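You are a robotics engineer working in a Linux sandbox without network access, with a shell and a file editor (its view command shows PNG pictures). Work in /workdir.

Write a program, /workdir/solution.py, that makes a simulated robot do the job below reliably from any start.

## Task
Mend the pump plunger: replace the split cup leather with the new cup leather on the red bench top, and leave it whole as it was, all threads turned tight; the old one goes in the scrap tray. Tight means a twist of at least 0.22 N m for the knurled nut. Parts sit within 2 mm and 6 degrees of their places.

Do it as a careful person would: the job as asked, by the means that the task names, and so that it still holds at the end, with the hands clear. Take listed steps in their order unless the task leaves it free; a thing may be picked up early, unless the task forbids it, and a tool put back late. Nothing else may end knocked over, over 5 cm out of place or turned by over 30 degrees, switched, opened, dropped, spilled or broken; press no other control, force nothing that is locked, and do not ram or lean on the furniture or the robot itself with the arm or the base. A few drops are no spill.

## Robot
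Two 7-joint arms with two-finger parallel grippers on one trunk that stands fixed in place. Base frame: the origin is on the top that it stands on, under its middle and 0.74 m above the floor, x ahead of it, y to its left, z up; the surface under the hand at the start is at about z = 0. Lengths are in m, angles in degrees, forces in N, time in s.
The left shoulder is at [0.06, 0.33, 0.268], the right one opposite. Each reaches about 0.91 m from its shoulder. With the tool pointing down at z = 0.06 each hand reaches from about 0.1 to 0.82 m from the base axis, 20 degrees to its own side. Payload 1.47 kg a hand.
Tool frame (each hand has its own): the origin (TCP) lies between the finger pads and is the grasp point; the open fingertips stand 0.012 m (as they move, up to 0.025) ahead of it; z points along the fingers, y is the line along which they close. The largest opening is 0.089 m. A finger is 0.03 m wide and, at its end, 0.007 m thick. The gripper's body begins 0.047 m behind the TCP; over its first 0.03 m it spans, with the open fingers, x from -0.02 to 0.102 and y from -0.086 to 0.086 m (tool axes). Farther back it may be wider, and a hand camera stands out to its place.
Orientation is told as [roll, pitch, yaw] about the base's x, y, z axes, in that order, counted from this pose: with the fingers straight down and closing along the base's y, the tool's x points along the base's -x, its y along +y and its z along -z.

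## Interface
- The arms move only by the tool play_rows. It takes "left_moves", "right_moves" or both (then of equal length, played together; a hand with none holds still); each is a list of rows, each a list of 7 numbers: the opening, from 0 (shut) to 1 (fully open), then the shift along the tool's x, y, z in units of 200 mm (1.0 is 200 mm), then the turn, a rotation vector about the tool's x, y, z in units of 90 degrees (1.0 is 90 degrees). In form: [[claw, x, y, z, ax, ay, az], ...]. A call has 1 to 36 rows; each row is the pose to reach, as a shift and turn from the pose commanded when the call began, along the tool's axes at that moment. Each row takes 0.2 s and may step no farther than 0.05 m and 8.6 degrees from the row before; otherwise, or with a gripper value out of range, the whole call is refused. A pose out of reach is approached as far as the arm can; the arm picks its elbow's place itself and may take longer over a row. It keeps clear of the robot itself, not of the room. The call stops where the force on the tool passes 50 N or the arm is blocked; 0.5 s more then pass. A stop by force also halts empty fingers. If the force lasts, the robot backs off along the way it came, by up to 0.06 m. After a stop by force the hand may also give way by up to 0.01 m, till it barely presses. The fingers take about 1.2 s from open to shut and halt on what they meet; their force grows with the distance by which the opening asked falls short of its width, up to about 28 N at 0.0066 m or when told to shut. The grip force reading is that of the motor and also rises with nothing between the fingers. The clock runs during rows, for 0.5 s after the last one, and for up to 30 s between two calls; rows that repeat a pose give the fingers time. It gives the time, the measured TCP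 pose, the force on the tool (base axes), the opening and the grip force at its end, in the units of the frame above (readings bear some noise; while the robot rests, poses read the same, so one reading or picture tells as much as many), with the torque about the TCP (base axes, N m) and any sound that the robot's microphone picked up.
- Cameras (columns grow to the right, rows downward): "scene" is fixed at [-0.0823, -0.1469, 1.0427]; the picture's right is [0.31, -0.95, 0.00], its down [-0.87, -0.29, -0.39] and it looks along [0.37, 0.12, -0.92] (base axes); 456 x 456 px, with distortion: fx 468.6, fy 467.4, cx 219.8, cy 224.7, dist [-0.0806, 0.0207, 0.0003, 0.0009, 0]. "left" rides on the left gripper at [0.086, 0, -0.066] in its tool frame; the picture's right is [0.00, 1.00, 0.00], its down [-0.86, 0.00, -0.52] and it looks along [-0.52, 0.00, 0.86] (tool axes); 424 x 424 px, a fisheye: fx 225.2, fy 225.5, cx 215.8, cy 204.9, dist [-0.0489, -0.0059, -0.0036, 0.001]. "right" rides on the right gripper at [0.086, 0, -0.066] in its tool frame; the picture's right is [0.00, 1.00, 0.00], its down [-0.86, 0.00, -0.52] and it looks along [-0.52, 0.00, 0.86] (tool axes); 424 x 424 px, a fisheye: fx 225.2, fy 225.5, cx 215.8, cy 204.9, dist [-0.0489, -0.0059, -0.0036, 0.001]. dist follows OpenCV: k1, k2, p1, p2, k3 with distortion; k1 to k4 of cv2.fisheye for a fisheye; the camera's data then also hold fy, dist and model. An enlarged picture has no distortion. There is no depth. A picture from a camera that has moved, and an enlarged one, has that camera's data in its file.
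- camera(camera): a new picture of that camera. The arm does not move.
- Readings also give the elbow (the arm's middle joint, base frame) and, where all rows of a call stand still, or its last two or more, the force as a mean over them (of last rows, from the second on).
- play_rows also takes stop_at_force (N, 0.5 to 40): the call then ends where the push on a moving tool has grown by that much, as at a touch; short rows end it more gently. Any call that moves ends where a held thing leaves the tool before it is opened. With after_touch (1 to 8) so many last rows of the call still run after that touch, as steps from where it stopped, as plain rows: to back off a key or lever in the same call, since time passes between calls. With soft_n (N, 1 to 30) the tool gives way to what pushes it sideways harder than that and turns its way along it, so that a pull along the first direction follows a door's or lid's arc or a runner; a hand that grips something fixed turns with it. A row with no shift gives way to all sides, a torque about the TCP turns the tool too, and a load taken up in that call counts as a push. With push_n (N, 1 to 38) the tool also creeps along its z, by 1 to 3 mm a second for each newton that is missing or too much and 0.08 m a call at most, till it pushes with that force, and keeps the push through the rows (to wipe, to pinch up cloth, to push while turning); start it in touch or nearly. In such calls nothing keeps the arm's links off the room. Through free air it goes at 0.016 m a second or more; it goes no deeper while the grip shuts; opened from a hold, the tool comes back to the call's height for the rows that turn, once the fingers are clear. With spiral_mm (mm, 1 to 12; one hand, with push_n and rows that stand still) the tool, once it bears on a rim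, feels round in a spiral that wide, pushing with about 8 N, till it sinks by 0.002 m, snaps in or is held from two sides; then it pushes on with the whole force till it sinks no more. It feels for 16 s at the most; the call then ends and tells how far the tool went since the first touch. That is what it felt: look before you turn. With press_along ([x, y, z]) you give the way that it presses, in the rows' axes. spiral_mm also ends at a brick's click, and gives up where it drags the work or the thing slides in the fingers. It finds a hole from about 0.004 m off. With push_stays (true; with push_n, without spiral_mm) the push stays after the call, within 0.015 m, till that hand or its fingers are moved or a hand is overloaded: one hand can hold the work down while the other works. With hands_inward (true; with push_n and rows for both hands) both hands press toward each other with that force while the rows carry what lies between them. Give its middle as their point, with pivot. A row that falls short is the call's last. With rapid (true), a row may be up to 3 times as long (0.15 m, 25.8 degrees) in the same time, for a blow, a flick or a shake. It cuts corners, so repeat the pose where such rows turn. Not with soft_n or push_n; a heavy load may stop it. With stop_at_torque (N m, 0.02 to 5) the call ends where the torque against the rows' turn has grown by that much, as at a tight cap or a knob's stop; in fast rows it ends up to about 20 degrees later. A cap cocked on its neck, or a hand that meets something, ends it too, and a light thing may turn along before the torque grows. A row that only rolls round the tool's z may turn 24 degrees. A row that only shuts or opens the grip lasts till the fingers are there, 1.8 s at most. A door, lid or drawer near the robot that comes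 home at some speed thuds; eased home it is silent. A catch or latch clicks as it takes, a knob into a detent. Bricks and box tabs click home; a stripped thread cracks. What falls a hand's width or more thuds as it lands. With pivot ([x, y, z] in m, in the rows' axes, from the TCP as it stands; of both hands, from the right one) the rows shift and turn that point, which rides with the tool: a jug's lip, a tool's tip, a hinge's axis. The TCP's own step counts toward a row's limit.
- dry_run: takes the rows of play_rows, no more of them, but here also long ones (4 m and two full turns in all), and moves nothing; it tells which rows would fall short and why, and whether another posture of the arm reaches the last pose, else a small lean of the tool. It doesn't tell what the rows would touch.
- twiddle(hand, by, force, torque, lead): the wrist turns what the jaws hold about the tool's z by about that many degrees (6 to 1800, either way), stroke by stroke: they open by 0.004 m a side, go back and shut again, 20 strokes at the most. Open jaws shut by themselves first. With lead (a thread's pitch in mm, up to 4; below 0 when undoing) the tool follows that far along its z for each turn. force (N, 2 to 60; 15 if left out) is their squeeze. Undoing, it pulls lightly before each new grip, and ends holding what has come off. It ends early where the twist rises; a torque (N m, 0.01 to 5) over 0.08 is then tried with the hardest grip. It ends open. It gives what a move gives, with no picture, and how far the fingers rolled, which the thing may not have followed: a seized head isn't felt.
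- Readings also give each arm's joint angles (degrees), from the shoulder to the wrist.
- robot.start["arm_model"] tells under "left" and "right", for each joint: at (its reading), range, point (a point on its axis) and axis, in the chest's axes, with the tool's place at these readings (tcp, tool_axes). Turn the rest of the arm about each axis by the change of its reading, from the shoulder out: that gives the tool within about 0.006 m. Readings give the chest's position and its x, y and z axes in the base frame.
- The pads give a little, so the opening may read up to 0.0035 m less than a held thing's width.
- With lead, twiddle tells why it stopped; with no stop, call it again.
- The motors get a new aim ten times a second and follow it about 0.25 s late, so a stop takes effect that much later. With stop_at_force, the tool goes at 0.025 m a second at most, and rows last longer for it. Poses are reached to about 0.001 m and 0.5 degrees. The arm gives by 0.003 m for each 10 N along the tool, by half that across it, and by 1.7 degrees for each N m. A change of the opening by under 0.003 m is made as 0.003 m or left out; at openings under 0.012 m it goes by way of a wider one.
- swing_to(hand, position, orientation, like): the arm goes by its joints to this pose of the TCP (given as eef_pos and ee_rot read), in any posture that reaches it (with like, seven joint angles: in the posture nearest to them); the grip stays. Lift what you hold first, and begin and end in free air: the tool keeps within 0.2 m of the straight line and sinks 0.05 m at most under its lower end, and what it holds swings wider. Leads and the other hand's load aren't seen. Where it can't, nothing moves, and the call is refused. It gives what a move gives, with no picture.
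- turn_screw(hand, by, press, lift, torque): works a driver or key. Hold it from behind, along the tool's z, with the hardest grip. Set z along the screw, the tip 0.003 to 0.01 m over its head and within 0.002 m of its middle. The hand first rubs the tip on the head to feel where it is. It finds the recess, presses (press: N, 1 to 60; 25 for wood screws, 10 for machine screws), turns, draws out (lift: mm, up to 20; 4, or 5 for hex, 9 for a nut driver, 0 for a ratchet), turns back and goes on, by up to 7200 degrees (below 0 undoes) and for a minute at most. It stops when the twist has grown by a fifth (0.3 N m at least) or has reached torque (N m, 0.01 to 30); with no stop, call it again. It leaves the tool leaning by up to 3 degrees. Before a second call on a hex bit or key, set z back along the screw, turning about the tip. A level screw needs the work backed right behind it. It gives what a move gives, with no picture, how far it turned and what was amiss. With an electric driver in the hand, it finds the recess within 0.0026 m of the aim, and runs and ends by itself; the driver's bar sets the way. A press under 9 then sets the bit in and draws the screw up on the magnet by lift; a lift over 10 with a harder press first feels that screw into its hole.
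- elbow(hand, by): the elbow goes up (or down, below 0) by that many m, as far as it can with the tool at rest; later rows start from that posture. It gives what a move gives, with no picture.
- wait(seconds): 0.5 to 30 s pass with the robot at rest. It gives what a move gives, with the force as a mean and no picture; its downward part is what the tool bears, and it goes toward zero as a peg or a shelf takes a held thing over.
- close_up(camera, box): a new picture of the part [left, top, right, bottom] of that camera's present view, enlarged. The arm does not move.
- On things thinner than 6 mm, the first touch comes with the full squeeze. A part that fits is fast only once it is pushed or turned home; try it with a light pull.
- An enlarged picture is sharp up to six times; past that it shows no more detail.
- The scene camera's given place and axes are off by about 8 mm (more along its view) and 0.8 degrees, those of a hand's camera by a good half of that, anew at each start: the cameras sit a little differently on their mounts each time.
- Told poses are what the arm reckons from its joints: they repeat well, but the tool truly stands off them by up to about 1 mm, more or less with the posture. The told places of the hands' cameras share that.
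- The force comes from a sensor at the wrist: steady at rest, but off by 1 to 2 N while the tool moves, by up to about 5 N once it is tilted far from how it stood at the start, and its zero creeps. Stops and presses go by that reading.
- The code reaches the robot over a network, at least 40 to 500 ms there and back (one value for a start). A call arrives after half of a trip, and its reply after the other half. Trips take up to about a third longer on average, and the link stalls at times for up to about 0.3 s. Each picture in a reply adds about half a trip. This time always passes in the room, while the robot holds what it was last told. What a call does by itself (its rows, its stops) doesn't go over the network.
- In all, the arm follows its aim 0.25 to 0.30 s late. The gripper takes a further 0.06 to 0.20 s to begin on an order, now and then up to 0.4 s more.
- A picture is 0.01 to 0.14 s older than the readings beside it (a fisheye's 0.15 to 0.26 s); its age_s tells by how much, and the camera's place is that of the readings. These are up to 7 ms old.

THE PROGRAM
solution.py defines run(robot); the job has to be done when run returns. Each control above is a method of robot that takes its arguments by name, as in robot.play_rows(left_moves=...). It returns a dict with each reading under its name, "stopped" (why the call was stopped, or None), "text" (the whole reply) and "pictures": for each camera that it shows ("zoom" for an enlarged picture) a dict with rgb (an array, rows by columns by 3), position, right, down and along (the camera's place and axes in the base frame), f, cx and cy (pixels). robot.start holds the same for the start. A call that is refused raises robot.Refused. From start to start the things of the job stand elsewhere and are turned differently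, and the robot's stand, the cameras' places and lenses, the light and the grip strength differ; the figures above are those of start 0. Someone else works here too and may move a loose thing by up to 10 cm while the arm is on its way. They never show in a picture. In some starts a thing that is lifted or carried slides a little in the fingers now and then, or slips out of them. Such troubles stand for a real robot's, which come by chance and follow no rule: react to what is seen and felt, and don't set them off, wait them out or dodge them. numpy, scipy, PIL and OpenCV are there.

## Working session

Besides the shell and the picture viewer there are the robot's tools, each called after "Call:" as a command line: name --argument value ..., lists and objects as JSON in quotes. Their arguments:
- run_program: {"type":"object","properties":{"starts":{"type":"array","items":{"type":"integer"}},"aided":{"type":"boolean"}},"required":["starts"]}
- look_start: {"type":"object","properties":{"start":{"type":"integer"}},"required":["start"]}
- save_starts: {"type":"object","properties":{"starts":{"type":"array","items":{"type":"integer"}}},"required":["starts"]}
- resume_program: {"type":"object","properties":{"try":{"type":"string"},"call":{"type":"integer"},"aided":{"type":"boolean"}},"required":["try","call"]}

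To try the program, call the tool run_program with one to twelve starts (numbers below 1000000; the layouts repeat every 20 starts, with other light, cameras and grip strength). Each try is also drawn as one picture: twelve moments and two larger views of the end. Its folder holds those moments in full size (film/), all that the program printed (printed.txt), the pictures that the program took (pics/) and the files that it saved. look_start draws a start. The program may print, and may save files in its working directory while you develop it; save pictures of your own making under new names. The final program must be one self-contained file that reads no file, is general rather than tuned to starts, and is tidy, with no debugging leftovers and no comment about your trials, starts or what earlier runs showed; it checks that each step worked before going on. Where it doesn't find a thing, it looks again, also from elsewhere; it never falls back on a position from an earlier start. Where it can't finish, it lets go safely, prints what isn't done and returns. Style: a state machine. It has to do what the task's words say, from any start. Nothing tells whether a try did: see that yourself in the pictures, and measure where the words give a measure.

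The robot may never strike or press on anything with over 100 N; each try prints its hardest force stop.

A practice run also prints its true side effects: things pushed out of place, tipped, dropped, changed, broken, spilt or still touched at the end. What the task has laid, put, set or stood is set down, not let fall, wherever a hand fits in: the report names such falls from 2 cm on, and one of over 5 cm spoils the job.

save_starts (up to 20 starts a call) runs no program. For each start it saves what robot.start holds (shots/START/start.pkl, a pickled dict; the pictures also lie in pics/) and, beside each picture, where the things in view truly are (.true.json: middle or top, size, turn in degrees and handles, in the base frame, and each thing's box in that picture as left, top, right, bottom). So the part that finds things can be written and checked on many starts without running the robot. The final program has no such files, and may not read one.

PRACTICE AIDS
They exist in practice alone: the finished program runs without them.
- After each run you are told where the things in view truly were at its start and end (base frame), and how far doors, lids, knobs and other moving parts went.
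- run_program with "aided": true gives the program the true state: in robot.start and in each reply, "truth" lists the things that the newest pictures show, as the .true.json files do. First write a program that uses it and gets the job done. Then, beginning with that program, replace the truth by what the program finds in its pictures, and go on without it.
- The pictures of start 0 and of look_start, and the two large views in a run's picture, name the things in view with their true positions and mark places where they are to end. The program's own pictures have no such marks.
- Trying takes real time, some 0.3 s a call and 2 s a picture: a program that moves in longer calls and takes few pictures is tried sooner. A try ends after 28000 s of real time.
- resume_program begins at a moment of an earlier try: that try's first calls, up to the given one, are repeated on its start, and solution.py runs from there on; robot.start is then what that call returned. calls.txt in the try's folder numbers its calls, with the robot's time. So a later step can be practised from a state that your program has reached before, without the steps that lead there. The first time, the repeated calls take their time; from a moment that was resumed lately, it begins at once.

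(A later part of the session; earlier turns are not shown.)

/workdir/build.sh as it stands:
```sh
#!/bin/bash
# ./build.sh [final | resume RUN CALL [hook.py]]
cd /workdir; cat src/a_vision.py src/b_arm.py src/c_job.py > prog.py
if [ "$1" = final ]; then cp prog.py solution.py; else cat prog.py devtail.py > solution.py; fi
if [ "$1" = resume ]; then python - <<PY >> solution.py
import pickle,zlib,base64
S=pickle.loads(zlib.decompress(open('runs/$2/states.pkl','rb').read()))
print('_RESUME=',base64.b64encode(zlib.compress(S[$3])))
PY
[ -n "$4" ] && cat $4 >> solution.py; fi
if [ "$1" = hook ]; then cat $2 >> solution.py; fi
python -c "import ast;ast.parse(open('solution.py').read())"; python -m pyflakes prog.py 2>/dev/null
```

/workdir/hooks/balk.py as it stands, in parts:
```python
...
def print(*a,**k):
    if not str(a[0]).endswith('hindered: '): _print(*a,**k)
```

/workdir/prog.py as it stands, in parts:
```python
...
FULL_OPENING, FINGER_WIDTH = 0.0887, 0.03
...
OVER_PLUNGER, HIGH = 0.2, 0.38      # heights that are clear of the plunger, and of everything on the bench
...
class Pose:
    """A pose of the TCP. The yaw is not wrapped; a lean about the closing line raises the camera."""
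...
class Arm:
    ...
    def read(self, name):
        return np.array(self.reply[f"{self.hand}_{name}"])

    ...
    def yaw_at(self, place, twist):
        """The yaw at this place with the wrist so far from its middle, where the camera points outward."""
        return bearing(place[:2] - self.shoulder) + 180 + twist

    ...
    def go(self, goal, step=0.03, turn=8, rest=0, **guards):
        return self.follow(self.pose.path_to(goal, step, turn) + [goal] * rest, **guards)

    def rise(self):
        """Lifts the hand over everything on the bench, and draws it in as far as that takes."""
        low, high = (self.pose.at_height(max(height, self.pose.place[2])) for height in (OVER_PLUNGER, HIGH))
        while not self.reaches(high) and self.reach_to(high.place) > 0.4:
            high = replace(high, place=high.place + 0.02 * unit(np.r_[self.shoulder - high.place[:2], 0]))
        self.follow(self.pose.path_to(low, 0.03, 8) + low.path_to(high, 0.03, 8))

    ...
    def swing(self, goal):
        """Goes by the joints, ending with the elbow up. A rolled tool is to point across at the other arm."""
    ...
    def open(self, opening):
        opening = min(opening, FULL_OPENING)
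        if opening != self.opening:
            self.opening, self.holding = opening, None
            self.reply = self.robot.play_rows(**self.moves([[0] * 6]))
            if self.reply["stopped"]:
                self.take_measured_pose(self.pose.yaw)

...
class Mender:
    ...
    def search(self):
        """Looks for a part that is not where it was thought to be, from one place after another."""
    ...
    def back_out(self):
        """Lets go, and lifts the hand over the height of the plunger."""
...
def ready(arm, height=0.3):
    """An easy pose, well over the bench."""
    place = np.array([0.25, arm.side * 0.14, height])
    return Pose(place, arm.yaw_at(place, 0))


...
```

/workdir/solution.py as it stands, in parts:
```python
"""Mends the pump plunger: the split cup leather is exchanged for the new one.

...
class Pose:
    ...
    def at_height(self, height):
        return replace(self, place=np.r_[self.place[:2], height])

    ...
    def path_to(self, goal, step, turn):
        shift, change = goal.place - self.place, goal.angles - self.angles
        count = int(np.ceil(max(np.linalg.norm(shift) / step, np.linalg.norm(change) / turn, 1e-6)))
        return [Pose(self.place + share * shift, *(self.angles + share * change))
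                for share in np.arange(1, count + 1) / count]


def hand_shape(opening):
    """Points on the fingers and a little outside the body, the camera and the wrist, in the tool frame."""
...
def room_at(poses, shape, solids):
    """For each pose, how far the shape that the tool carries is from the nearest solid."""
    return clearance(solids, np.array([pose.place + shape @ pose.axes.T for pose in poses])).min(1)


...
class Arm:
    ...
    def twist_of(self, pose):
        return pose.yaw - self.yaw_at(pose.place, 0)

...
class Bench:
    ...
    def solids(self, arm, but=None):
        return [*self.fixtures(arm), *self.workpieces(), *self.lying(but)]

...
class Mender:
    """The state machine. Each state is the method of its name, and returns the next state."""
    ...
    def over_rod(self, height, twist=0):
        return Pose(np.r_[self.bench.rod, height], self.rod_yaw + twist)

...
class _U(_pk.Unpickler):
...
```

```bash
cd /workdir; f=runs/048_start82009/log.txt; python - <<'E'
import re
L=open('/workdir/runs/048_start82009/log.txt').read().split('\n')
for i,l in enumerate(L):
    m=re.search(r' j\[([^]]*)\]',l)
    if m:
        j=[int(x) for x in m.group(1).split(',')]
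        if j[5]<0 and ' r p' in l: break
for l in L[i-22:i+6]:
    if 'FIT ' not in l: print(re.sub(' +',' ',l.replace(', ',','))[:200])
E
echo; f=runs/048_start82003/log.txt; n=$(grep -n "^RECOVER" $f | head -1 | cut -d: -f1); sed -n "$((n-14)),$((n+2))p" $f | sed 's/, /,/g; s/  */ /g' | cut -c1-220
```

```text
 304 dry right hand would fall short: row 15,16,17,18,19,20 (row 15: joint 7 at its end (1 is at the shoulder); sh
 305 dry right hand would fall short: row 16,17,18,19,20,21 (row 16: the arm would meet the robot's body; short by
 306 dry right hand would fall short: row 15,16,17,18,19,20 (row 15: joint 7 at its end (1 is at the shoulder); sh
 307 dry right hand would fall short: row 15,16,17,18,19,20,21 (row 15: joint 7 at its end (1 is at the shoulder)
 308 dry right hand would fall short: row 15,16,17,18,19,20,21 (row 15: the arm would meet the robot's body; shor
 309 dry right hand would fall short: row 15,16,17,18,19,20,21,22,23,24,25,26 (row 15: the arm would meet th
 310 dry right hand would fall short: row 15,16,17,18,19,20,21,22,23,24,25 (row 15: the arm would meet the ro
 311 dry right hand would fall short: row 16,17,18,19,20,21,22,23,24,25,26,27 (row 16: the arm would meet th
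 312 dry right hand would fall short: row 16,17,18,19,20,21,22,23 (row 16: the arm would meet the robot's body; 
 313 dry right hand would fall short: row 17,18,19,20,21,22,23,24 (row 17: the arm would meet the robot's body; 
 314 dry right hand would fall short: row 15,16,17,18,19,20,21,22,23,24 (row 15: joint 7 at its end (1 is at t
 315 dry right hand would fall short: row 16,17,18,19,20,21,22 (row 16: the arm would meet the robot's body; shor
 316 dry right hand would fall short: row 17,18,19,20,21,22,23 (row 17: the arm would meet the robot's body; shor
 317 dry right hand would fall short: row 19,20,21,22,23,24,25 (row 19: the arm would meet the robot's body; shor
 318 dry right hand would fall short: row 15,16,17,18,19,20,21 (row 15: the arm would meet the robot's body; shor
 319 dry right hand would fall short: row 15,16,17,18,19,20,21,22,23,24 (row 15: the arm would meet the robot'
 320 dry right hand would fall short: row 15,16,17,18,19,20,21,22,23,24,25 (row 15: the arm would meet the ro
 321 dry right hand would fall short: row 15,16,17,18,19,20,21,22,23,24 (row 15: the arm would meet the robot'
 322 dry right hand would fall short: row 17,18,19,20,21,22 (row 17: the arm would meet the robot's body; short by
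 323 dry right hand would fall short: row 15,16,17,18,19 (row 15: the arm would meet the robot's body; short by 0.0
 324 dry right hand would fall short: row 17,18,19,20,21,22,23 (row 17: the arm would meet the robot's body; shor
 325 dry every row is in reach
 326 [486.0] r p[0.1973,0.0446,0.2098] r[0.3,47.2,-130.0] F[-0.1,1.0,-0.5] Mz-0.08 g0.0444 j[41,-37,31,169,-29,-1,54] T[0.201,0.05,0.194] y148 t43 
 327 [488.8] r p[0.1867,0.0679,0.0679] r[0.0,55.1,-130.3] F[-0.7,1.3,-0.5] Mz-0.17 g0.0444 j[-15,-72,104,166,-21,-46,95] T[0.192,0.075,0.052] y149 t35 E r0.1 t-0.2 z0.3
 328 [491.1] elbow r p[0.1868,0.0684,0.0678] r[0.1,55.1,-130.3] F[-0.6,1.3,-0.5] Mz-0.16 g0.0444 j[-74,-29,171,161,41,-60,12] T[0.192,0.076,0.052] y149 t35 ['right hand out of reach,approached as far 
 329 [495.3] r p[0.2154,0.1022,0.0392] r[0.1,55.0,-129.8] F[-0.7,1.3,-0.5] Mz-0.16 g0.0444 j[-64,-41,152,155,28,-54,26] T[0.22,0.11,0.024] y150 t35 [4] STOP 18 E r-0.1 t0.0 z-0.1
 330 [496.5] r p[0.2155,0.1023,0.0393] r[0.1,55.1,-129.8] F[-0.6,1.3,2.0] Mz-0.15 g0.0607 j[-64,-41,152,155,27,-54,26] T[0.216,0.104,0.013] y152 t0 
 331 [497.6] r p[0.1866,0.0674,0.0671] r[0.0,55.0,-129.9] F[-0.7,1.2,1.7] Mz-0.15 g0.0607 j[-55,-32,152,164,35,-54,24] T[0.216,0.104,0.013] y152 t0 E r-0.4 t-0.3 z-0.5

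 127 [193.3] r p[0.1015,-0.0452,0.3001] r[-0.1,-0.1,-148.2] F[-0.5,-0.4,0.1] Mz-0.02 g0.0888 j[74,-38,5,138,3,80,46] T[0.063,-0.057,0.002] y-56 t180 
 128 [194.9] r p[0.1011,-0.0455,0.1729] r[0.0,-0.1,-148.2] F[-0.2,-0.4,0.2] Mz-0.02 g0.0888 j[75,-34,7,156,5,57,46] T[0.063,-0.057,0.002] y-56 t180 E r-0.1 t0.3 z0.9
DROP fibre washer d 52 rel [-107,-57,2] T ([0.063,-0.057,0.002],180) @ 128
SEARCH fibre washer @ 128
 129 [196.7] r p[0.1011,-0.0451,0.2007] r[-0.1,-0.1,-148.2] F[-0.5,-0.3,0.3] Mz-0.02 g0.0888 j[74,-36,7,153,5,63,46] T[0.063,-0.057,0.002] y-56 t180 [20] E r0.3 t0.3 z0.7
 130 dry every row is in reach
 131 [199.9] r p[0.0897,-0.124,0.2001] r[0.1,-0.2,-98.3] F[-0.4,-0.2,0.1] Mz-0.02 g0.0888 j[85,-57,-2,164,-2,74,2] T[0.063,-0.057,0.002] y-56 t180 E r0.7 t0.1 z0.1
 132 camera
 133 close_up
 FIT level fibre washer [64.1,-56.0,2.0] t 0 az 7 exp [64.0,-56.0,2.0] m 0.95 c 1.0
 FIT level fibre washer [64.1,-56.0,2.0] t 180 az -173 exp [64.0,-56.0,2.0] m 0.95 c 1.0
DECIDE fibre washer @ 133
LIFT_OFF iron follower @ 133
 134 [202.0] r p[0.0897,-0.1239,0.2001] r[0.1,-0.2,-98.3] F[-0.2,-0.2,0.0] Mz-0.01 g0.0655 j[85,-57,-2,164,-2,74,2] T[0.17,0.0,0.11] y-90 t0 
RECOVER iron follower @ 134
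DECIDE iron follower @ 134
LIFT_OFF iron follower @ 134
```

```bash
cd /workdir; cat > tmp/g2.py <<'E'
import pickle,zlib,io,sys,numpy as np
sys.path.insert(0,'.')
import solution as S
from solution import *
def load(run,n):
    st=pickle.loads(zlib.decompress(open(f'runs/{run}/states.pkl','rb').read()))
    u=S._U(io.BytesIO(st[n])); u.robot=None; name,dd=u.load()
    m=Mender.__new__(Mender); m.__dict__.update(dd); return m
if __name__=='__main__':
    m=load('048_start82003',134); arm=m.arm
    goal=m.over_rod(0.17); shape=hand_shape(arm.opening); solids=m.bench.solids(arm)
    print(arm.pose,goal,arm.twist_of(goal))
    path=[arm.pose]+arm.pose.path_to(goal.at_height(0.2),0.015,10)
    print(np.round(room_at(path,shape,solids)*1e3),room_at([goal],shape,solids))
    for k,s in enumerate(solids): print(k,np.round(room_at(path,shape,[s]).min()*1e3),end='; ')
E
python tmp/g2.py; echo; f=runs/048_start82014/log.txt; grep -n "^[A-Z_]* .*@" $f | cut -d: -f2 | sed -n '18,200p' | sed 's/cup leather/L/; s/DECIDE.*//' | grep . | tr '\n' ';' | cut -c1-1800
```

```text
Pose(place=array([ 0.08966162, -0.12467805,  0.2       ]), yaw=np.float64(261.77969478105763), lean=0.0, roll=0.0) Pose(place=array([ 0.17017348, -0.0002938 ,  0.17      ]), yaw=np.float64(211.6173422951166), lean=0.0, roll=0.0) -39.90527112868119
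[17. 31. 18.  9. 11. 11. 11. 22. 38. 51. 51.] [0.022]
0 9.0; 1 109.0; 2 76.0; 3 184.0; 4 317.0; 5 144.0; 6 90.0; 7 51.0; 8 64.0; 9 131.0; 10 167.0; 11 153.0; 12 153.0; 13 153.0; 14 153.0; 15 165.0; 16 165.0; 17 177.0; 
PARK iron follower @ 185;LIFT_OFF L @ 190;PARK L @ 195;LIFT_OFF brass spacer @ 200;PARK brass spacer @ 205;LIFT_OFF split L @ 210;SCRAP split L @ 215;DROP split L d 40 rel [368, 203, 10] T ([0.637, 0.102, 0.01], 175) @ 223;SEARCH split L @ 223;FETCH split L @ 301;SCRAP split L @ 309;FETCH L @ 318;FETCH L @ 321;FIT L @ 327;FETCH brass spacer @ 338;FIT brass spacer @ 345;DROP brass spacer d 54 rel [135, 58, 22] T ([0.404, -0.043, 0.022], 91) @ 354;SEARCH brass spacer @ 354;FETCH brass spacer @ 416;PARK brass spacer @ 423;
```

```bash
cd /workdir; f=runs/048_start82014/log.txt; n=$(grep -n "^FETCH split" $f | head -1 | cut -d: -f1); sed -n "$((n-14)),$((n+7))p" $f | sed 's/ j\[[^]]*\]//; s/, /,/g; s/  */ /g' | cut -c1-150; echo; tail -22 $f | sed 's/, /,/g; s/  */ /g' | cut -c1-170; grep -n "FIT level split\|DROP split" $f | head -3
```

```text
 FIT loose split cup leather [180.5,4.1,18.7] t 34 az 122 exp [179.1,11.0,29.4] m 0.75 c 0.61
 FIT loose split cup leather [176.4,15.2,36.7] t 154 az -72 exp [178.0,11.1,29.2] m 0.66 c 0.07
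 FIT loose split cup leather [181.3,5.8,15.5] t 19 az -170 exp [179.3,12.9,28.4] m 0.73 c 0.75
 294 dry every row is in reach
 295 [474.6] r p[0.1447,0.0255,0.1998] r[-0.1,0.0,-29.4] F[-0.6,0.2,-0.2] Mz0.02 g0.0888 T[0.637,0.102,0.01] y-43 t175 E r0.0 t0.3 z-0.2
 296 close_up
 FIT loose split cup leather [181.0,1.5,4.8] t 16 az -76 exp [179.8,5.6,12.7] m 0.53 c 1.0
 297 close_up
 298 dry every row is in reach
 299 [481.0] r p[0.2194,-0.0013,0.2001] r[0.0,0.2,170.3] F[-0.9,0.3,0.0] Mz0.02 g0.0888 T[0.637,0.102,0.01] y-43 t175 E r-0.1 t-0.3 z0.1
 300 close_up
 FIT loose split cup leather [177.5,-0.6,5.4] t 5 az -9 exp [179.8,5.6,12.7] m 0.64 c 1.0
 301 close_up
DECIDE split cup leather @ 301
FETCH split cup leather @ 301
 302 [483.8] r p[0.2194,-0.0013,0.2] r[0.0,0.2,170.4] F[-0.9,0.3,0.1] Mz0.02 g0.0648 T[0.637,0.102,0.01] y-43 t175 
 303 dry every row is in reach
 304 [486.7] r p[0.1772,-0.0006,0.0793] r[0.0,0.1,-169.7] F[-0.6,0.1,0.1] Mz0.02 g0.0648 T[0.637,0.102,0.01] y-43 t175 E r-0.1 t0.3 z-0.1
 305 [487.7] elbow r p[0.1772,-0.0006,0.0794] r[0.0,0.1,-169.7] F[-0.6,0.3,0.1] Mz0.02 g0.0648 T[0.637,0.102,0.01] y-43 t175 ['right hand out of reach
 306 close_up
 FIT level split cup leather [180.6,0.3,8.1] t 0 az 23 exp [177.5,-0.6,8.0] m 0.6 c 1.0
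 FIT level split cup leather [184.5,-0.9,8.0] t 180 az -116 exp [177.5,-0.6,8.0] m 0.55 c 0.64

 413 [649.0] r p[0.3835,-0.0093,0.2004] r[0.2,-0.1,-60.5] F[-0.9,0.1,-0.1] Mz0.02 g0.0888 j[36,-1,9,123,0,58,-75] T[0.404,-0.043,0.022] y-24 t91 E r-0.1 t-0.1 z0.4
 414 close_up
 FIT loose brass spacer [403.1,-43.1,22.8] t 91 az -113 exp [403.3,-43.9,23.6] m 0.92 c 1.0
 415 close_up
 FIT loose brass spacer [406.6,-47.9,11.9] t 89 az 67 exp [403.3,-47.4,18.0] m 0.77 c 1.0
 416 close_up
FETCH brass spacer @ 416
 417 [652.5] r p[0.3835,-0.0092,0.2003] r[0.2,-0.1,-60.1] F[-0.8,0.1,-0.3] Mz0.01 g0.0555 j[36,-1,9,123,0,58,-75] T[0.404,-0.043,0.022] y-24 t91 
 418 dry every row is in reach
 419 [656.0] r p[0.3974,-0.0594,0.0882] r[-0.1,14.8,-110.0] F[-1.0,0.2,-0.3] Mz-0.01 g0.0555 j[31,1,6,146,22,22,-52] T[0.404,-0.043,0.022] y-24 t91 E r0.4 t-0.1 z-0.0
 420 close_up
 FIT loose brass spacer [403.0,-43.5,22.4] t 91 az -113 exp [403.1,-43.1,22.8] m 0.88 c 1.0
 FIT loose brass spacer [403.3,-44.9,17.3] t 88 az 70 exp [403.1,-43.1,22.8] m 0.55 c 0.99
 421 [661.4] r p[0.4014,-0.046,0.0347] r[-0.1,14.8,-110.0] F[-1.3,0.1,-0.1] Mz-0.03 g0.0555 j[31,12,9,144,27,13,-56] T[0.404,-0.043,0.022] y-24 t91 [6] E r0.0 t0.8 z-0.0
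 422 [663.2] r p[0.4016,-0.0461,0.0349] r[-0.1,14.8,-110.1] F[-1.2,0.1,-0.2] Mz-0.03 g0.0444 j[31,12,9,144,27,12,-56] T[0.404,-0.042,0.022] y-20 t90 
 423 [666.2] r p[0.3972,-0.0601,0.0877] r[-0.1,14.8,-110.1] F[-1.3,0.3,-2.5] Mz-0.03 g0.0444 j[31,1,7,146,22,22,-52] T[0.4,-0.056,0.075] y-20 t90 [15] E r0.1 t-0.2 z-0.2
PARK brass spacer @ 423
 424 [672.4] r p[0.3968,-0.0598,0.0351] r[-0.1,14.8,-110.1] F[-1.2,0.1,-2.5] Mz-0.03 g0.0444 j[30,10,10,146,29,12,-59] T[0.399,-0.056,0.022] y-20 t90 [4] STOP 20 E r-0.0 
 425 [673.4] r p[0.3969,-0.0597,0.0351] r[-0.1,14.8,-110.1] F[-1.1,0.2,0.0] Mz-0.02 g0.0559 j[30,10,10,146,29,12,-59] T[0.399,-0.056,0.022] y-20 t90 
 426 [676.3] r p[0.3922,-0.0737,0.0879] r[-0.1,14.8,-110.1] F[-1.2,0.2,-0.1] Mz-0.03 g0.0559 j[29,-1,8,148,23,22,-54] T[0.399,-0.056,0.022] y-20 t90 [20] E r-0.1 t-0.3 z-
 427 [681.4] r p[0.3919,-0.0736,0.2004] r[-0.1,14.8,-110.1] F[-0.9,0.3,-0.3] Mz-0.03 g0.0559 j[27,-16,7,142,16,43,-46] T[0.399,-0.056,0.022] y-20 t90 [20] E r-0.3 t-0.1 z
END real 1396
323:DROP split cup leather d 40 rel [368, 203, 10] T ([0.637, 0.102, 0.01], 175) @ 223
330:    FIT level split cup leather [123.4, 307.2, 8.0] t 0 az -94 exp [116.0, 316.0, 8.0] m 0.28 c 0.53
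331:    FIT level split cup leather [103.7, 313.7, 8.0] t 180 az -11 exp [116.0, 316.0, 8.0] m 0.39 c 1.0
```

```bash
cd /workdir; f=runs/048_start82002/log.txt; n=$(grep -n "^DROP iron" $f | head -1 | cut -d: -f1); tail -n +$n $f | grep -v "FIT \| dry \|close_up\|camera" | awk '/^FETCH/{p=1} /^SEARCH/{p=0; print} p' | sed 's/ j\[[^]]*\]//; s/, /,/g; s/  */ /g; s/ E r.*//; s/Mz[^ ]* //' | cut -c1-150 | head -48
```

```text
SEARCH iron follower @ 302
FETCH iron follower @ 317
 318 [544.2] l p[0.3358,0.1704,0.1999] r[-0.1,0.3,-137.3] F[0.4,0.0,0.3] g0.0609 T[0.306,0.143,0.025] y-20 t64 
 321 [546.7] l p[0.3058,0.1437,0.0919] r[0.0,-0.2,-137.3] F[0.5,0.0,0.5] g0.0609 T[0.306,0.143,0.025] y-20 t64
 323 [552.0] l p[0.3064,0.1423,0.0487] r[0.0,-0.2,-137.3] F[0.3,0.3,1.6] g0.0609 T[0.306,0.143,0.025] y-20 t64 [6] STOP 3 (
SEARCH iron follower @ 323
FETCH iron follower @ 354
 355 [595.0] l p[0.3367,0.1706,0.2] r[0.0,0.1,-136.9] F[0.5,-0.1,0.4] g0.0609 T[0.306,0.143,0.025] y-20 t64 
 368 [598.2] l p[0.3015,0.1391,0.0926] r[0.0,0.1,-136.9] F[0.3,-0.1,0.3] g0.0609 T[0.306,0.143,0.025] y-20 t64
 370 [603.2] l p[0.3016,0.1387,0.0488] r[0.0,0.1,-137.0] F[0.4,0.2,1.8] g0.0609 T[0.307,0.143,0.025] y-20 t64 [6] STOP 3 (
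SEARCH iron follower @ 370
FETCH iron follower @ 387
 388 [627.2] l p[0.3396,0.1223,0.1998] r[-0.2,-0.2,147.9] F[0.4,0.2,0.3] g0.0609 T[0.307,0.143,0.025] y-20 t64 
 390 [632.1] l p[0.3066,0.1434,0.0915] r[-0.1,0.1,43.0] F[0.4,0.1,0.4] g0.0609 T[0.307,0.143,0.025] y-20 t64
SEARCH iron follower @ 391
FETCH iron follower @ 408
 409 [659.0] l p[0.3361,0.1701,0.1994] r[0.2,0.0,-137.3] F[0.6,-0.1,0.3] g0.0609 T[0.307,0.143,0.025] y-20 t64 
 411 [665.7] l p[0.3063,0.1436,0.0929] r[0.0,0.1,42.9] F[0.5,-0.1,0.3] g0.0609 T[0.307,0.143,0.025] y-20 t64
 412 [666.7] elbow l p[0.3062,0.1437,0.0926] r[0.0,0.1,42.9] F[0.3,-0.1,0.4] g0.0609 T[0.307,0.143,0.025] y-20 t64 ['left hand out of reach,approached
 414 [672.4] l p[0.3039,0.1494,0.0485] r[-0.5,0.1,42.9] F[0.5,1.0,2.3] g0.0609 T[0.306,0.143,0.025] y-19 t63 [6] STOP 3 (
SEARCH iron follower @ 414
FETCH iron follower @ 446
 447 [711.8] l p[0.3362,0.1722,0.3794] r[0.0,-0.1,-136.8] F[0.4,-0.1,0.2] g0.0887 T[0.306,0.143,0.025] y-19 t62
 448 [714.0] swing l p[0.2509,0.4912,0.4403] r[-0.2,0.0,-20.0] F[0.4,0.1,0.1] g0.0887 T[0.306,0.143,0.025] y-19 t62 
 449 [717.1] swing r p[0.2502,-0.1396,0.38] r[0.3,-0.2,-135.0] F[0.0,-0.2,0.1] g0.0699 T[0.306,0.143,0.025] y-19 t62 
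 450 [718.1] r p[0.2501,-0.1401,0.38] r[0.1,0.1,-135.0] F[0.3,-0.2,0.1] g0.0609 T[0.306,0.143,0.025] y-19 t62 
 452 [726.0] r p[0.3051,0.1439,0.0913] r[-0.1,0.0,42.7] F[0.3,-0.1,0.0] g0.0609 T[0.306,0.143,0.025] y-19 t62
FETCH iron follower @ 453
 455 [730.0] r p[0.3132,0.1366,0.0967] r[-0.1,-0.1,41.7] F[0.4,-0.2,-0.1] g0.0609 T[0.306,0.143,0.025] y-19 t62
FETCH iron follower @ 456
 458 [738.9] r p[0.3066,0.1427,0.0922] r[-0.2,-0.2,-137.6] F[0.2,-0.3,0.2] g0.0609 T[0.306,0.143,0.025] y-19 t62
 459 [739.9] elbow r p[0.3066,0.1427,0.0923] r[-0.1,-0.2,-137.6] F[0.1,-0.3,-0.2] g0.0609 T[0.306,0.143,0.025] y-19 t62 ['right hand out of reach,appr
 461 [745.2] r p[0.3066,0.1435,0.0492] r[-0.1,-0.2,-137.6] F[0.1,-0.7,1.0] g0.0609 T[0.306,0.143,0.025] y-19 t63 [6] STOP 3 (
SEARCH iron follower @ 461
FETCH iron follower @ 477
 478 [769.7] r p[0.3105,0.184,0.2001] r[-0.3,0.0,-97.5] F[0.4,-0.2,0.2] g0.0609 T[0.306,0.143,0.025] y-19 t63 
 480 [775.4] r p[0.3062,0.1442,0.0922] r[0.0,-0.2,42.5] F[0.5,0.1,0.0] g0.0609 T[0.306,0.143,0.025] y-19 t63
FETCH iron follower @ 481
 483 [779.4] r p[0.3134,0.1383,0.0945] r[0.0,-0.2,41.8] F[0.8,0.0,0.1] g0.0609 T[0.306,0.143,0.025] y-19 t63
FETCH iron follower @ 484
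 486 [783.5] r p[0.3114,0.1448,0.0893] r[-0.2,0.2,42.3] F[0.5,-0.6,0.0] g0.0609 T[0.306,0.143,0.025] y-19 t63
 488 [789.2] r p[0.3116,0.14,0.0494] r[-0.2,0.3,42.3] F[0.5,-0.7,1.5] g0.0609 T[0.306,0.143,0.025] y-20 t63 [6] STOP 3 (
SEARCH iron follower @ 488
FETCH iron follower @ 505
 506 [817.0] r p[0.275,0.1682,0.1996] r[0.2,0.0,-37.5] F[0.7,-0.4,0.3] g0.0609 T[0.306,0.143,0.025] y-20 t63 
 508 [821.2] r p[0.3062,0.144,0.0917] r[0.0,0.1,42.4] F[0.6,-0.5,0.2] g0.0609 T[0.306,0.143,0.025] y-20 t63
FETCH iron follower @ 509
 510 [828.5] r p[0.3056,0.1436,0.2001] r[0.0,0.1,42.5] F[0.6,-0.6,0.2] g0.0609 T[0.306,0.143,0.025] y-20 t63 [20]
```

```bash
cd /workdir; f=runs/048_start82000/log.txt; n=$(grep -n "REFUSED" $f | head -1 | cut -d: -f1); sed -n "$((n-7)),$((n+22))p" $f | grep -v "FIT " | sed 's/, /,/g; s/  */ /g; s/ E r.*//; s/Mz[^ ]* //; s/ F\[[^]]*\]//' | cut -c1-150; grep -n "^[A-Z_]* .*@" $f | cut -d: -f2 | grep -A30 -m1 "DROP brass" | sed 's/cup leather/L/; s/brass spacer/S/; s/DECIDE.*//' | grep . | tr '\n' ';' | cut -c1-900
```

```text
 258 [523.0] r p[0.3437,-0.2562,0.0258] r[0.0,-0.2,-165.4] g0.0559 j[148,8,-129,164,18,22,-12] T[0.343,-0.257,0.013] y127 t180 [6]
 259 [525.5] r p[0.344,-0.2564,0.026] r[0.1,-0.1,-165.4] g0.0451 j[148,8,-129,164,18,22,-12] T[0.343,-0.257,0.013] y127 t180 
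 260 [527.4] r p[0.3431,-0.2568,0.0464] r[0.1,-0.1,-165.4] g0.0451 j[152,15,-132,164,24,29,-17] T[0.342,-0.257,0.033] y127 t180 [15]
TURN_OVER brass spacer @ 260
 261 [531.6] r p[0.2491,-0.1394,0.3008] r[0.2,0.3,-134.9] g0.0451 j[154,66,-140,137,37,100,-44] T[0.249,-0.14,0.288] y158 t180
 262 [533.1] elbow r p[0.2498,-0.1401,0.3002] r[0.0,0.1,-134.9] g0.0451 j[174,54,-147,139,26,90,-31] T[0.249,-0.141,0.287] y158 t180 ['right hand out 
263 swing_to REFUSED it found no way there; nothing moved
 264 [535.2] l p[0.2509,0.4907,0.4399] r[0.1,0.0,-20.1] g0.0607 j[-42,-38,1,115,1,104,118] T[0.249,-0.141,0.287] y158 t180 
265 swing_to REFUSED it found no way there; nothing moved
RECOVER brass spacer @ 265
PARK brass spacer @ 265
 266 dry every row is in reach
 267 [540.7] r p[0.339,-0.2884,0.081] r[0.1,0.1,-171.7] g0.0451 j[135,37,-119,162,45,48,-33] T[0.338,-0.289,0.068] y121 t180
 268 [542.3] elbow r p[0.3393,-0.2892,0.0804] r[0.1,0.1,-171.7] g0.0451 j[160,24,-147,165,21,38,-15] T[0.339,-0.289,0.068] y121 t180 ['right hand out 
 269 [546.9] r p[0.3399,-0.2894,0.026] r[0.1,0.1,-171.7] g0.0451 j[147,10,-133,166,21,22,-14] T[0.339,-0.29,0.013] y121 t180 [4] STOP 18
 270 [548.5] r p[0.34,-0.2893,0.026] r[0.1,0.1,-171.7] g0.0607 j[147,10,-133,166,21,22,-14] 
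 271 [549.9] r p[0.34,-0.2891,0.0807] r[0.1,0.3,-171.7] g0.0607 j[152,27,-138,164,28,39,-20]
DECIDE brass spacer @ 271
FETCH brass spacer @ 271
 272 [551.4] r p[0.3399,-0.2891,0.0805] r[0.1,0.1,-171.7] g0.0555 j[152,26,-138,164,28,39,-20] 
 273 dry every row is in reach
 274 [553.0] r p[0.3399,-0.2891,0.0805] r[0.1,0.1,-171.7] g0.0555 j[152,26,-138,164,28,39,-20]
 275 [554.4] elbow r p[0.3397,-0.2892,0.0803] r[0.1,0.1,-171.7] g0.0555 j[159,24,-147,165,21,38,-15] ['right hand out of reach,approached as far as th
 276 close_up
 277 [558.6] r p[0.3397,-0.2892,0.0258] r[0.0,0.1,-171.7] g0.0555 j[147,10,-133,166,21,22,-14] [6]
 278 [561.1] r p[0.3399,-0.2892,0.026] r[0.1,0.1,-171.7] g0.0451 j[147,10,-133,166,21,22,-14] T[0.339,-0.29,0.013] y121 t180 
 279 [563.0] r p[0.3395,-0.2886,0.0458] r[0.1,0.1,-171.7] g0.0451 j[150,17,-135,166,25,29,-18] T[0.339,-0.289,0.033] y121 t180 [15]
DROP S d 58 rel [46, 152, 22] T ([0.266, 0.103, 0.022], 91) @ 219;SEARCH S @ 219;FETCH S @ 235;PARK S @ 242;FETCH S @ 248;FETCH S @ 253;TURN_OVER S @ 260;RECOVER S @ 265;PARK S @ 265;FETCH S @ 271;TURN_OVER S @ 279;RECOVER S @ 283;PARK S @ 283;FETCH S @ 289;TURN_OVER S @ 297;RECOVER S @ 301;PARK S @ 301;PARK S @ 307;FETCH S @ 316;TURN_OVER S @ 323;SEARCH S @ 324;FETCH S @ 337;TURN_OVER S @ 344;PARK S @ 353;FETCH S @ 358;
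```

```bash
cd /workdir; grep -n "^DECIDE" runs/048_start82009/log.txt | awk -F'@' '$2>325 && $2<345'; grep -n "^DECIDE" runs/048_start82000/log.txt | awk -F'@' '$2>240 && $2<275'; cat > hooks/straight.py <<'E'

def _HOOK(m,state):
    arm=m.arm
    def J(t): print(t,np.round(arm.place(),3),np.round(arm.read('joint angles')).astype(int).tolist())
    arm.open(FULL_OPENING); m.back_out(); J('out')
    arm.rise(); J('up')
    for place,lean in (((0.25,arm.side*0.14,HIGH),0),((0.38,0,HIGH),0),((0.42,-arm.side*0.03,0.36),45),((0.45,-arm.side*0.06,0.36),70)):
        place=np.array(place); g=Pose(place,arm.yaw_at(place,0),lean)
        try: arm.go(g)
        except Blocked as e: print('blocked',e)
        J('at %d'%lean)
        for k,goal in enumerate((g,ready(arm,HIGH))):
            try: arm.swing(goal); J('swung %d'%k); break
            except m.robot.Refused as e: print('refused',k)
        else: continue
        if arm.read('joint angles')[5]>0 and abs(arm.read('joint angles')[2])<60: break
E
./build.sh resume 048_start82009 331 hooks/straight.py
```

```text
464:DECIDE brass spacer @ 331
347:DECIDE brass spacer @ 248
380:DECIDE brass spacer @ 271
```

Call:
resume_program --try "048_start82009" --call 331 --aided true

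```text
start 82009: the program ran to its end; ended at 515 s after 5 calls; force stops 0; side effects: none; picture: runs/049_start82009/film.png
truly, at the start (base frame, m): cup leather middle [0.149, 0.081, 0.008], turned -130.0 degrees; brass spacer middle [0.262, -0.092, 0.085], turned -45.0 degrees; cup leather middle [0.262, -0.092, 0.094], turned -45.0 degrees; iron follower middle [0.262, -0.092, 0.109], turned -45.0 degrees; fibre washer middle [0.262, -0.092, 0.119], turned -45.0 degrees; knurled nut middle [0.262, -0.092, 0.129], turned -45.0 degrees; split cup leather middle [0.262, -0.092, 0.064], turned -45.0 degrees; plunger scrap top [0.41, -0.226, 0.004], turned -45.0 degrees; plunger leaflet middle [0.462, 0.025, 0.133], turned -55.0 degrees; scrap tray middle [0.41, -0.226, 0.014], turned -45.0 degrees
truly, at the end (base frame, m): cup leather middle [0.261, -0.092, 0.064], turned -69.0 degrees; brass spacer middle [0.216, 0.104, 0.013], turned 152.0 degrees; cup leather middle [0.199, 0.029, 0.008], turned 24.0 degrees; iron follower middle [0.14, -0.131, 0.008], turned -16.0 degrees; fibre washer middle [0.281, -0.231, 0.002], turned -51.0 degrees; knurled nut middle [0.341, -0.312, 0.008], turned 12.0 degrees; split cup leather middle [0.412, -0.23, 0.012], turned -59.0 degrees; plunger scrap top [0.41, -0.226, 0.004], turned -45.0 degrees; plunger leaflet middle [0.463, 0.025, 0.133], turned -55.0 degrees; scrap tray middle [0.41, -0.226, 0.014], turned -45.0 degrees
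out [0.186 0.068 0.2  ] [-40, 6, 143, 159, 73, -46, -32]
up [0.186 0.067 0.379] [-39, 25, 150, 130, 108, -61, -87]
at 0 [ 0.25  -0.14   0.379] [-44, 34, 126, 106, 153, -95, -141]
swung 0 [ 0.25 -0.14  0.38] [44, -39, 1, 126, 0, 94, -1]
```

```bash
cd /workdir; ./build.sh resume 048_start82000 248 hooks/straight.py
```

```text
(no output)
```

Call:
resume_program --try "048_start82000" --call 248 --aided true

```text
start 82000: the program ran to its end; ended at 524 s after 5 calls; force stops 0; side effects: none; picture: runs/050_start82000/film.png
truly, at the start (base frame, m): cup leather middle [0.078, 0.111, 0.008], turned 87.0 degrees; brass spacer middle [0.22, -0.05, 0.085], turned -90.0 degrees; cup leather middle [0.22, -0.05, 0.094], turned -90.0 degrees; iron follower middle [0.22, -0.05, 0.109], turned -90.0 degrees; fibre washer middle [0.22, -0.05, 0.119], turned -90.0 degrees; knurled nut middle [0.22, -0.05, 0.129], turned -90.0 degrees; split cup leather middle [0.22, -0.05, 0.064], turned -90.0 degrees; plunger scrap top [0.23, -0.25, 0.004], turned -90.0 degrees; plunger leaflet middle [0.501, 0.054, 0.133], turned -97.0 degrees; scrap tray middle [0.23, -0.25, 0.014], turned -90.0 degrees
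truly, at the end (base frame, m): cup leather middle [0.22, -0.05, 0.064], turned 120.0 degrees; brass spacer middle [0.343, -0.257, 0.013], turned 127.0 degrees; cup leather middle [0.121, 0.048, 0.011], turned 7.0 degrees; iron follower middle [0.259, 0.152, 0.008], turned -82.0 degrees; fibre washer middle [0.112, 0.022, 0.002], turned 46.0 degrees; knurled nut middle [0.219, 0.071, 0.008], turned -5.0 degrees; split cup leather middle [0.234, -0.243, 0.012], turned -141.0 degrees; plunger scrap top [0.23, -0.25, 0.004], turned -90.0 degrees; scrap tray middle [0.23, -0.25, 0.014], turned -90.0 degrees; plunger leaflet middle [0.501, 0.054, 0.133], turned -97.0 degrees
out [ 0.364 -0.298  0.2  ] [114, -1, -135, 130, 33, 94, -148]
up [ 0.364 -0.3    0.381] [114, 11, -142, 110, 40, 123, -139]
at 0 [ 0.25 -0.14  0.38] [130, 73, -145, 120, 40, 122, -59]
swung 0 [ 0.25 -0.14  0.38] [44, -39, 1, 126, 0, 93, -1]
```

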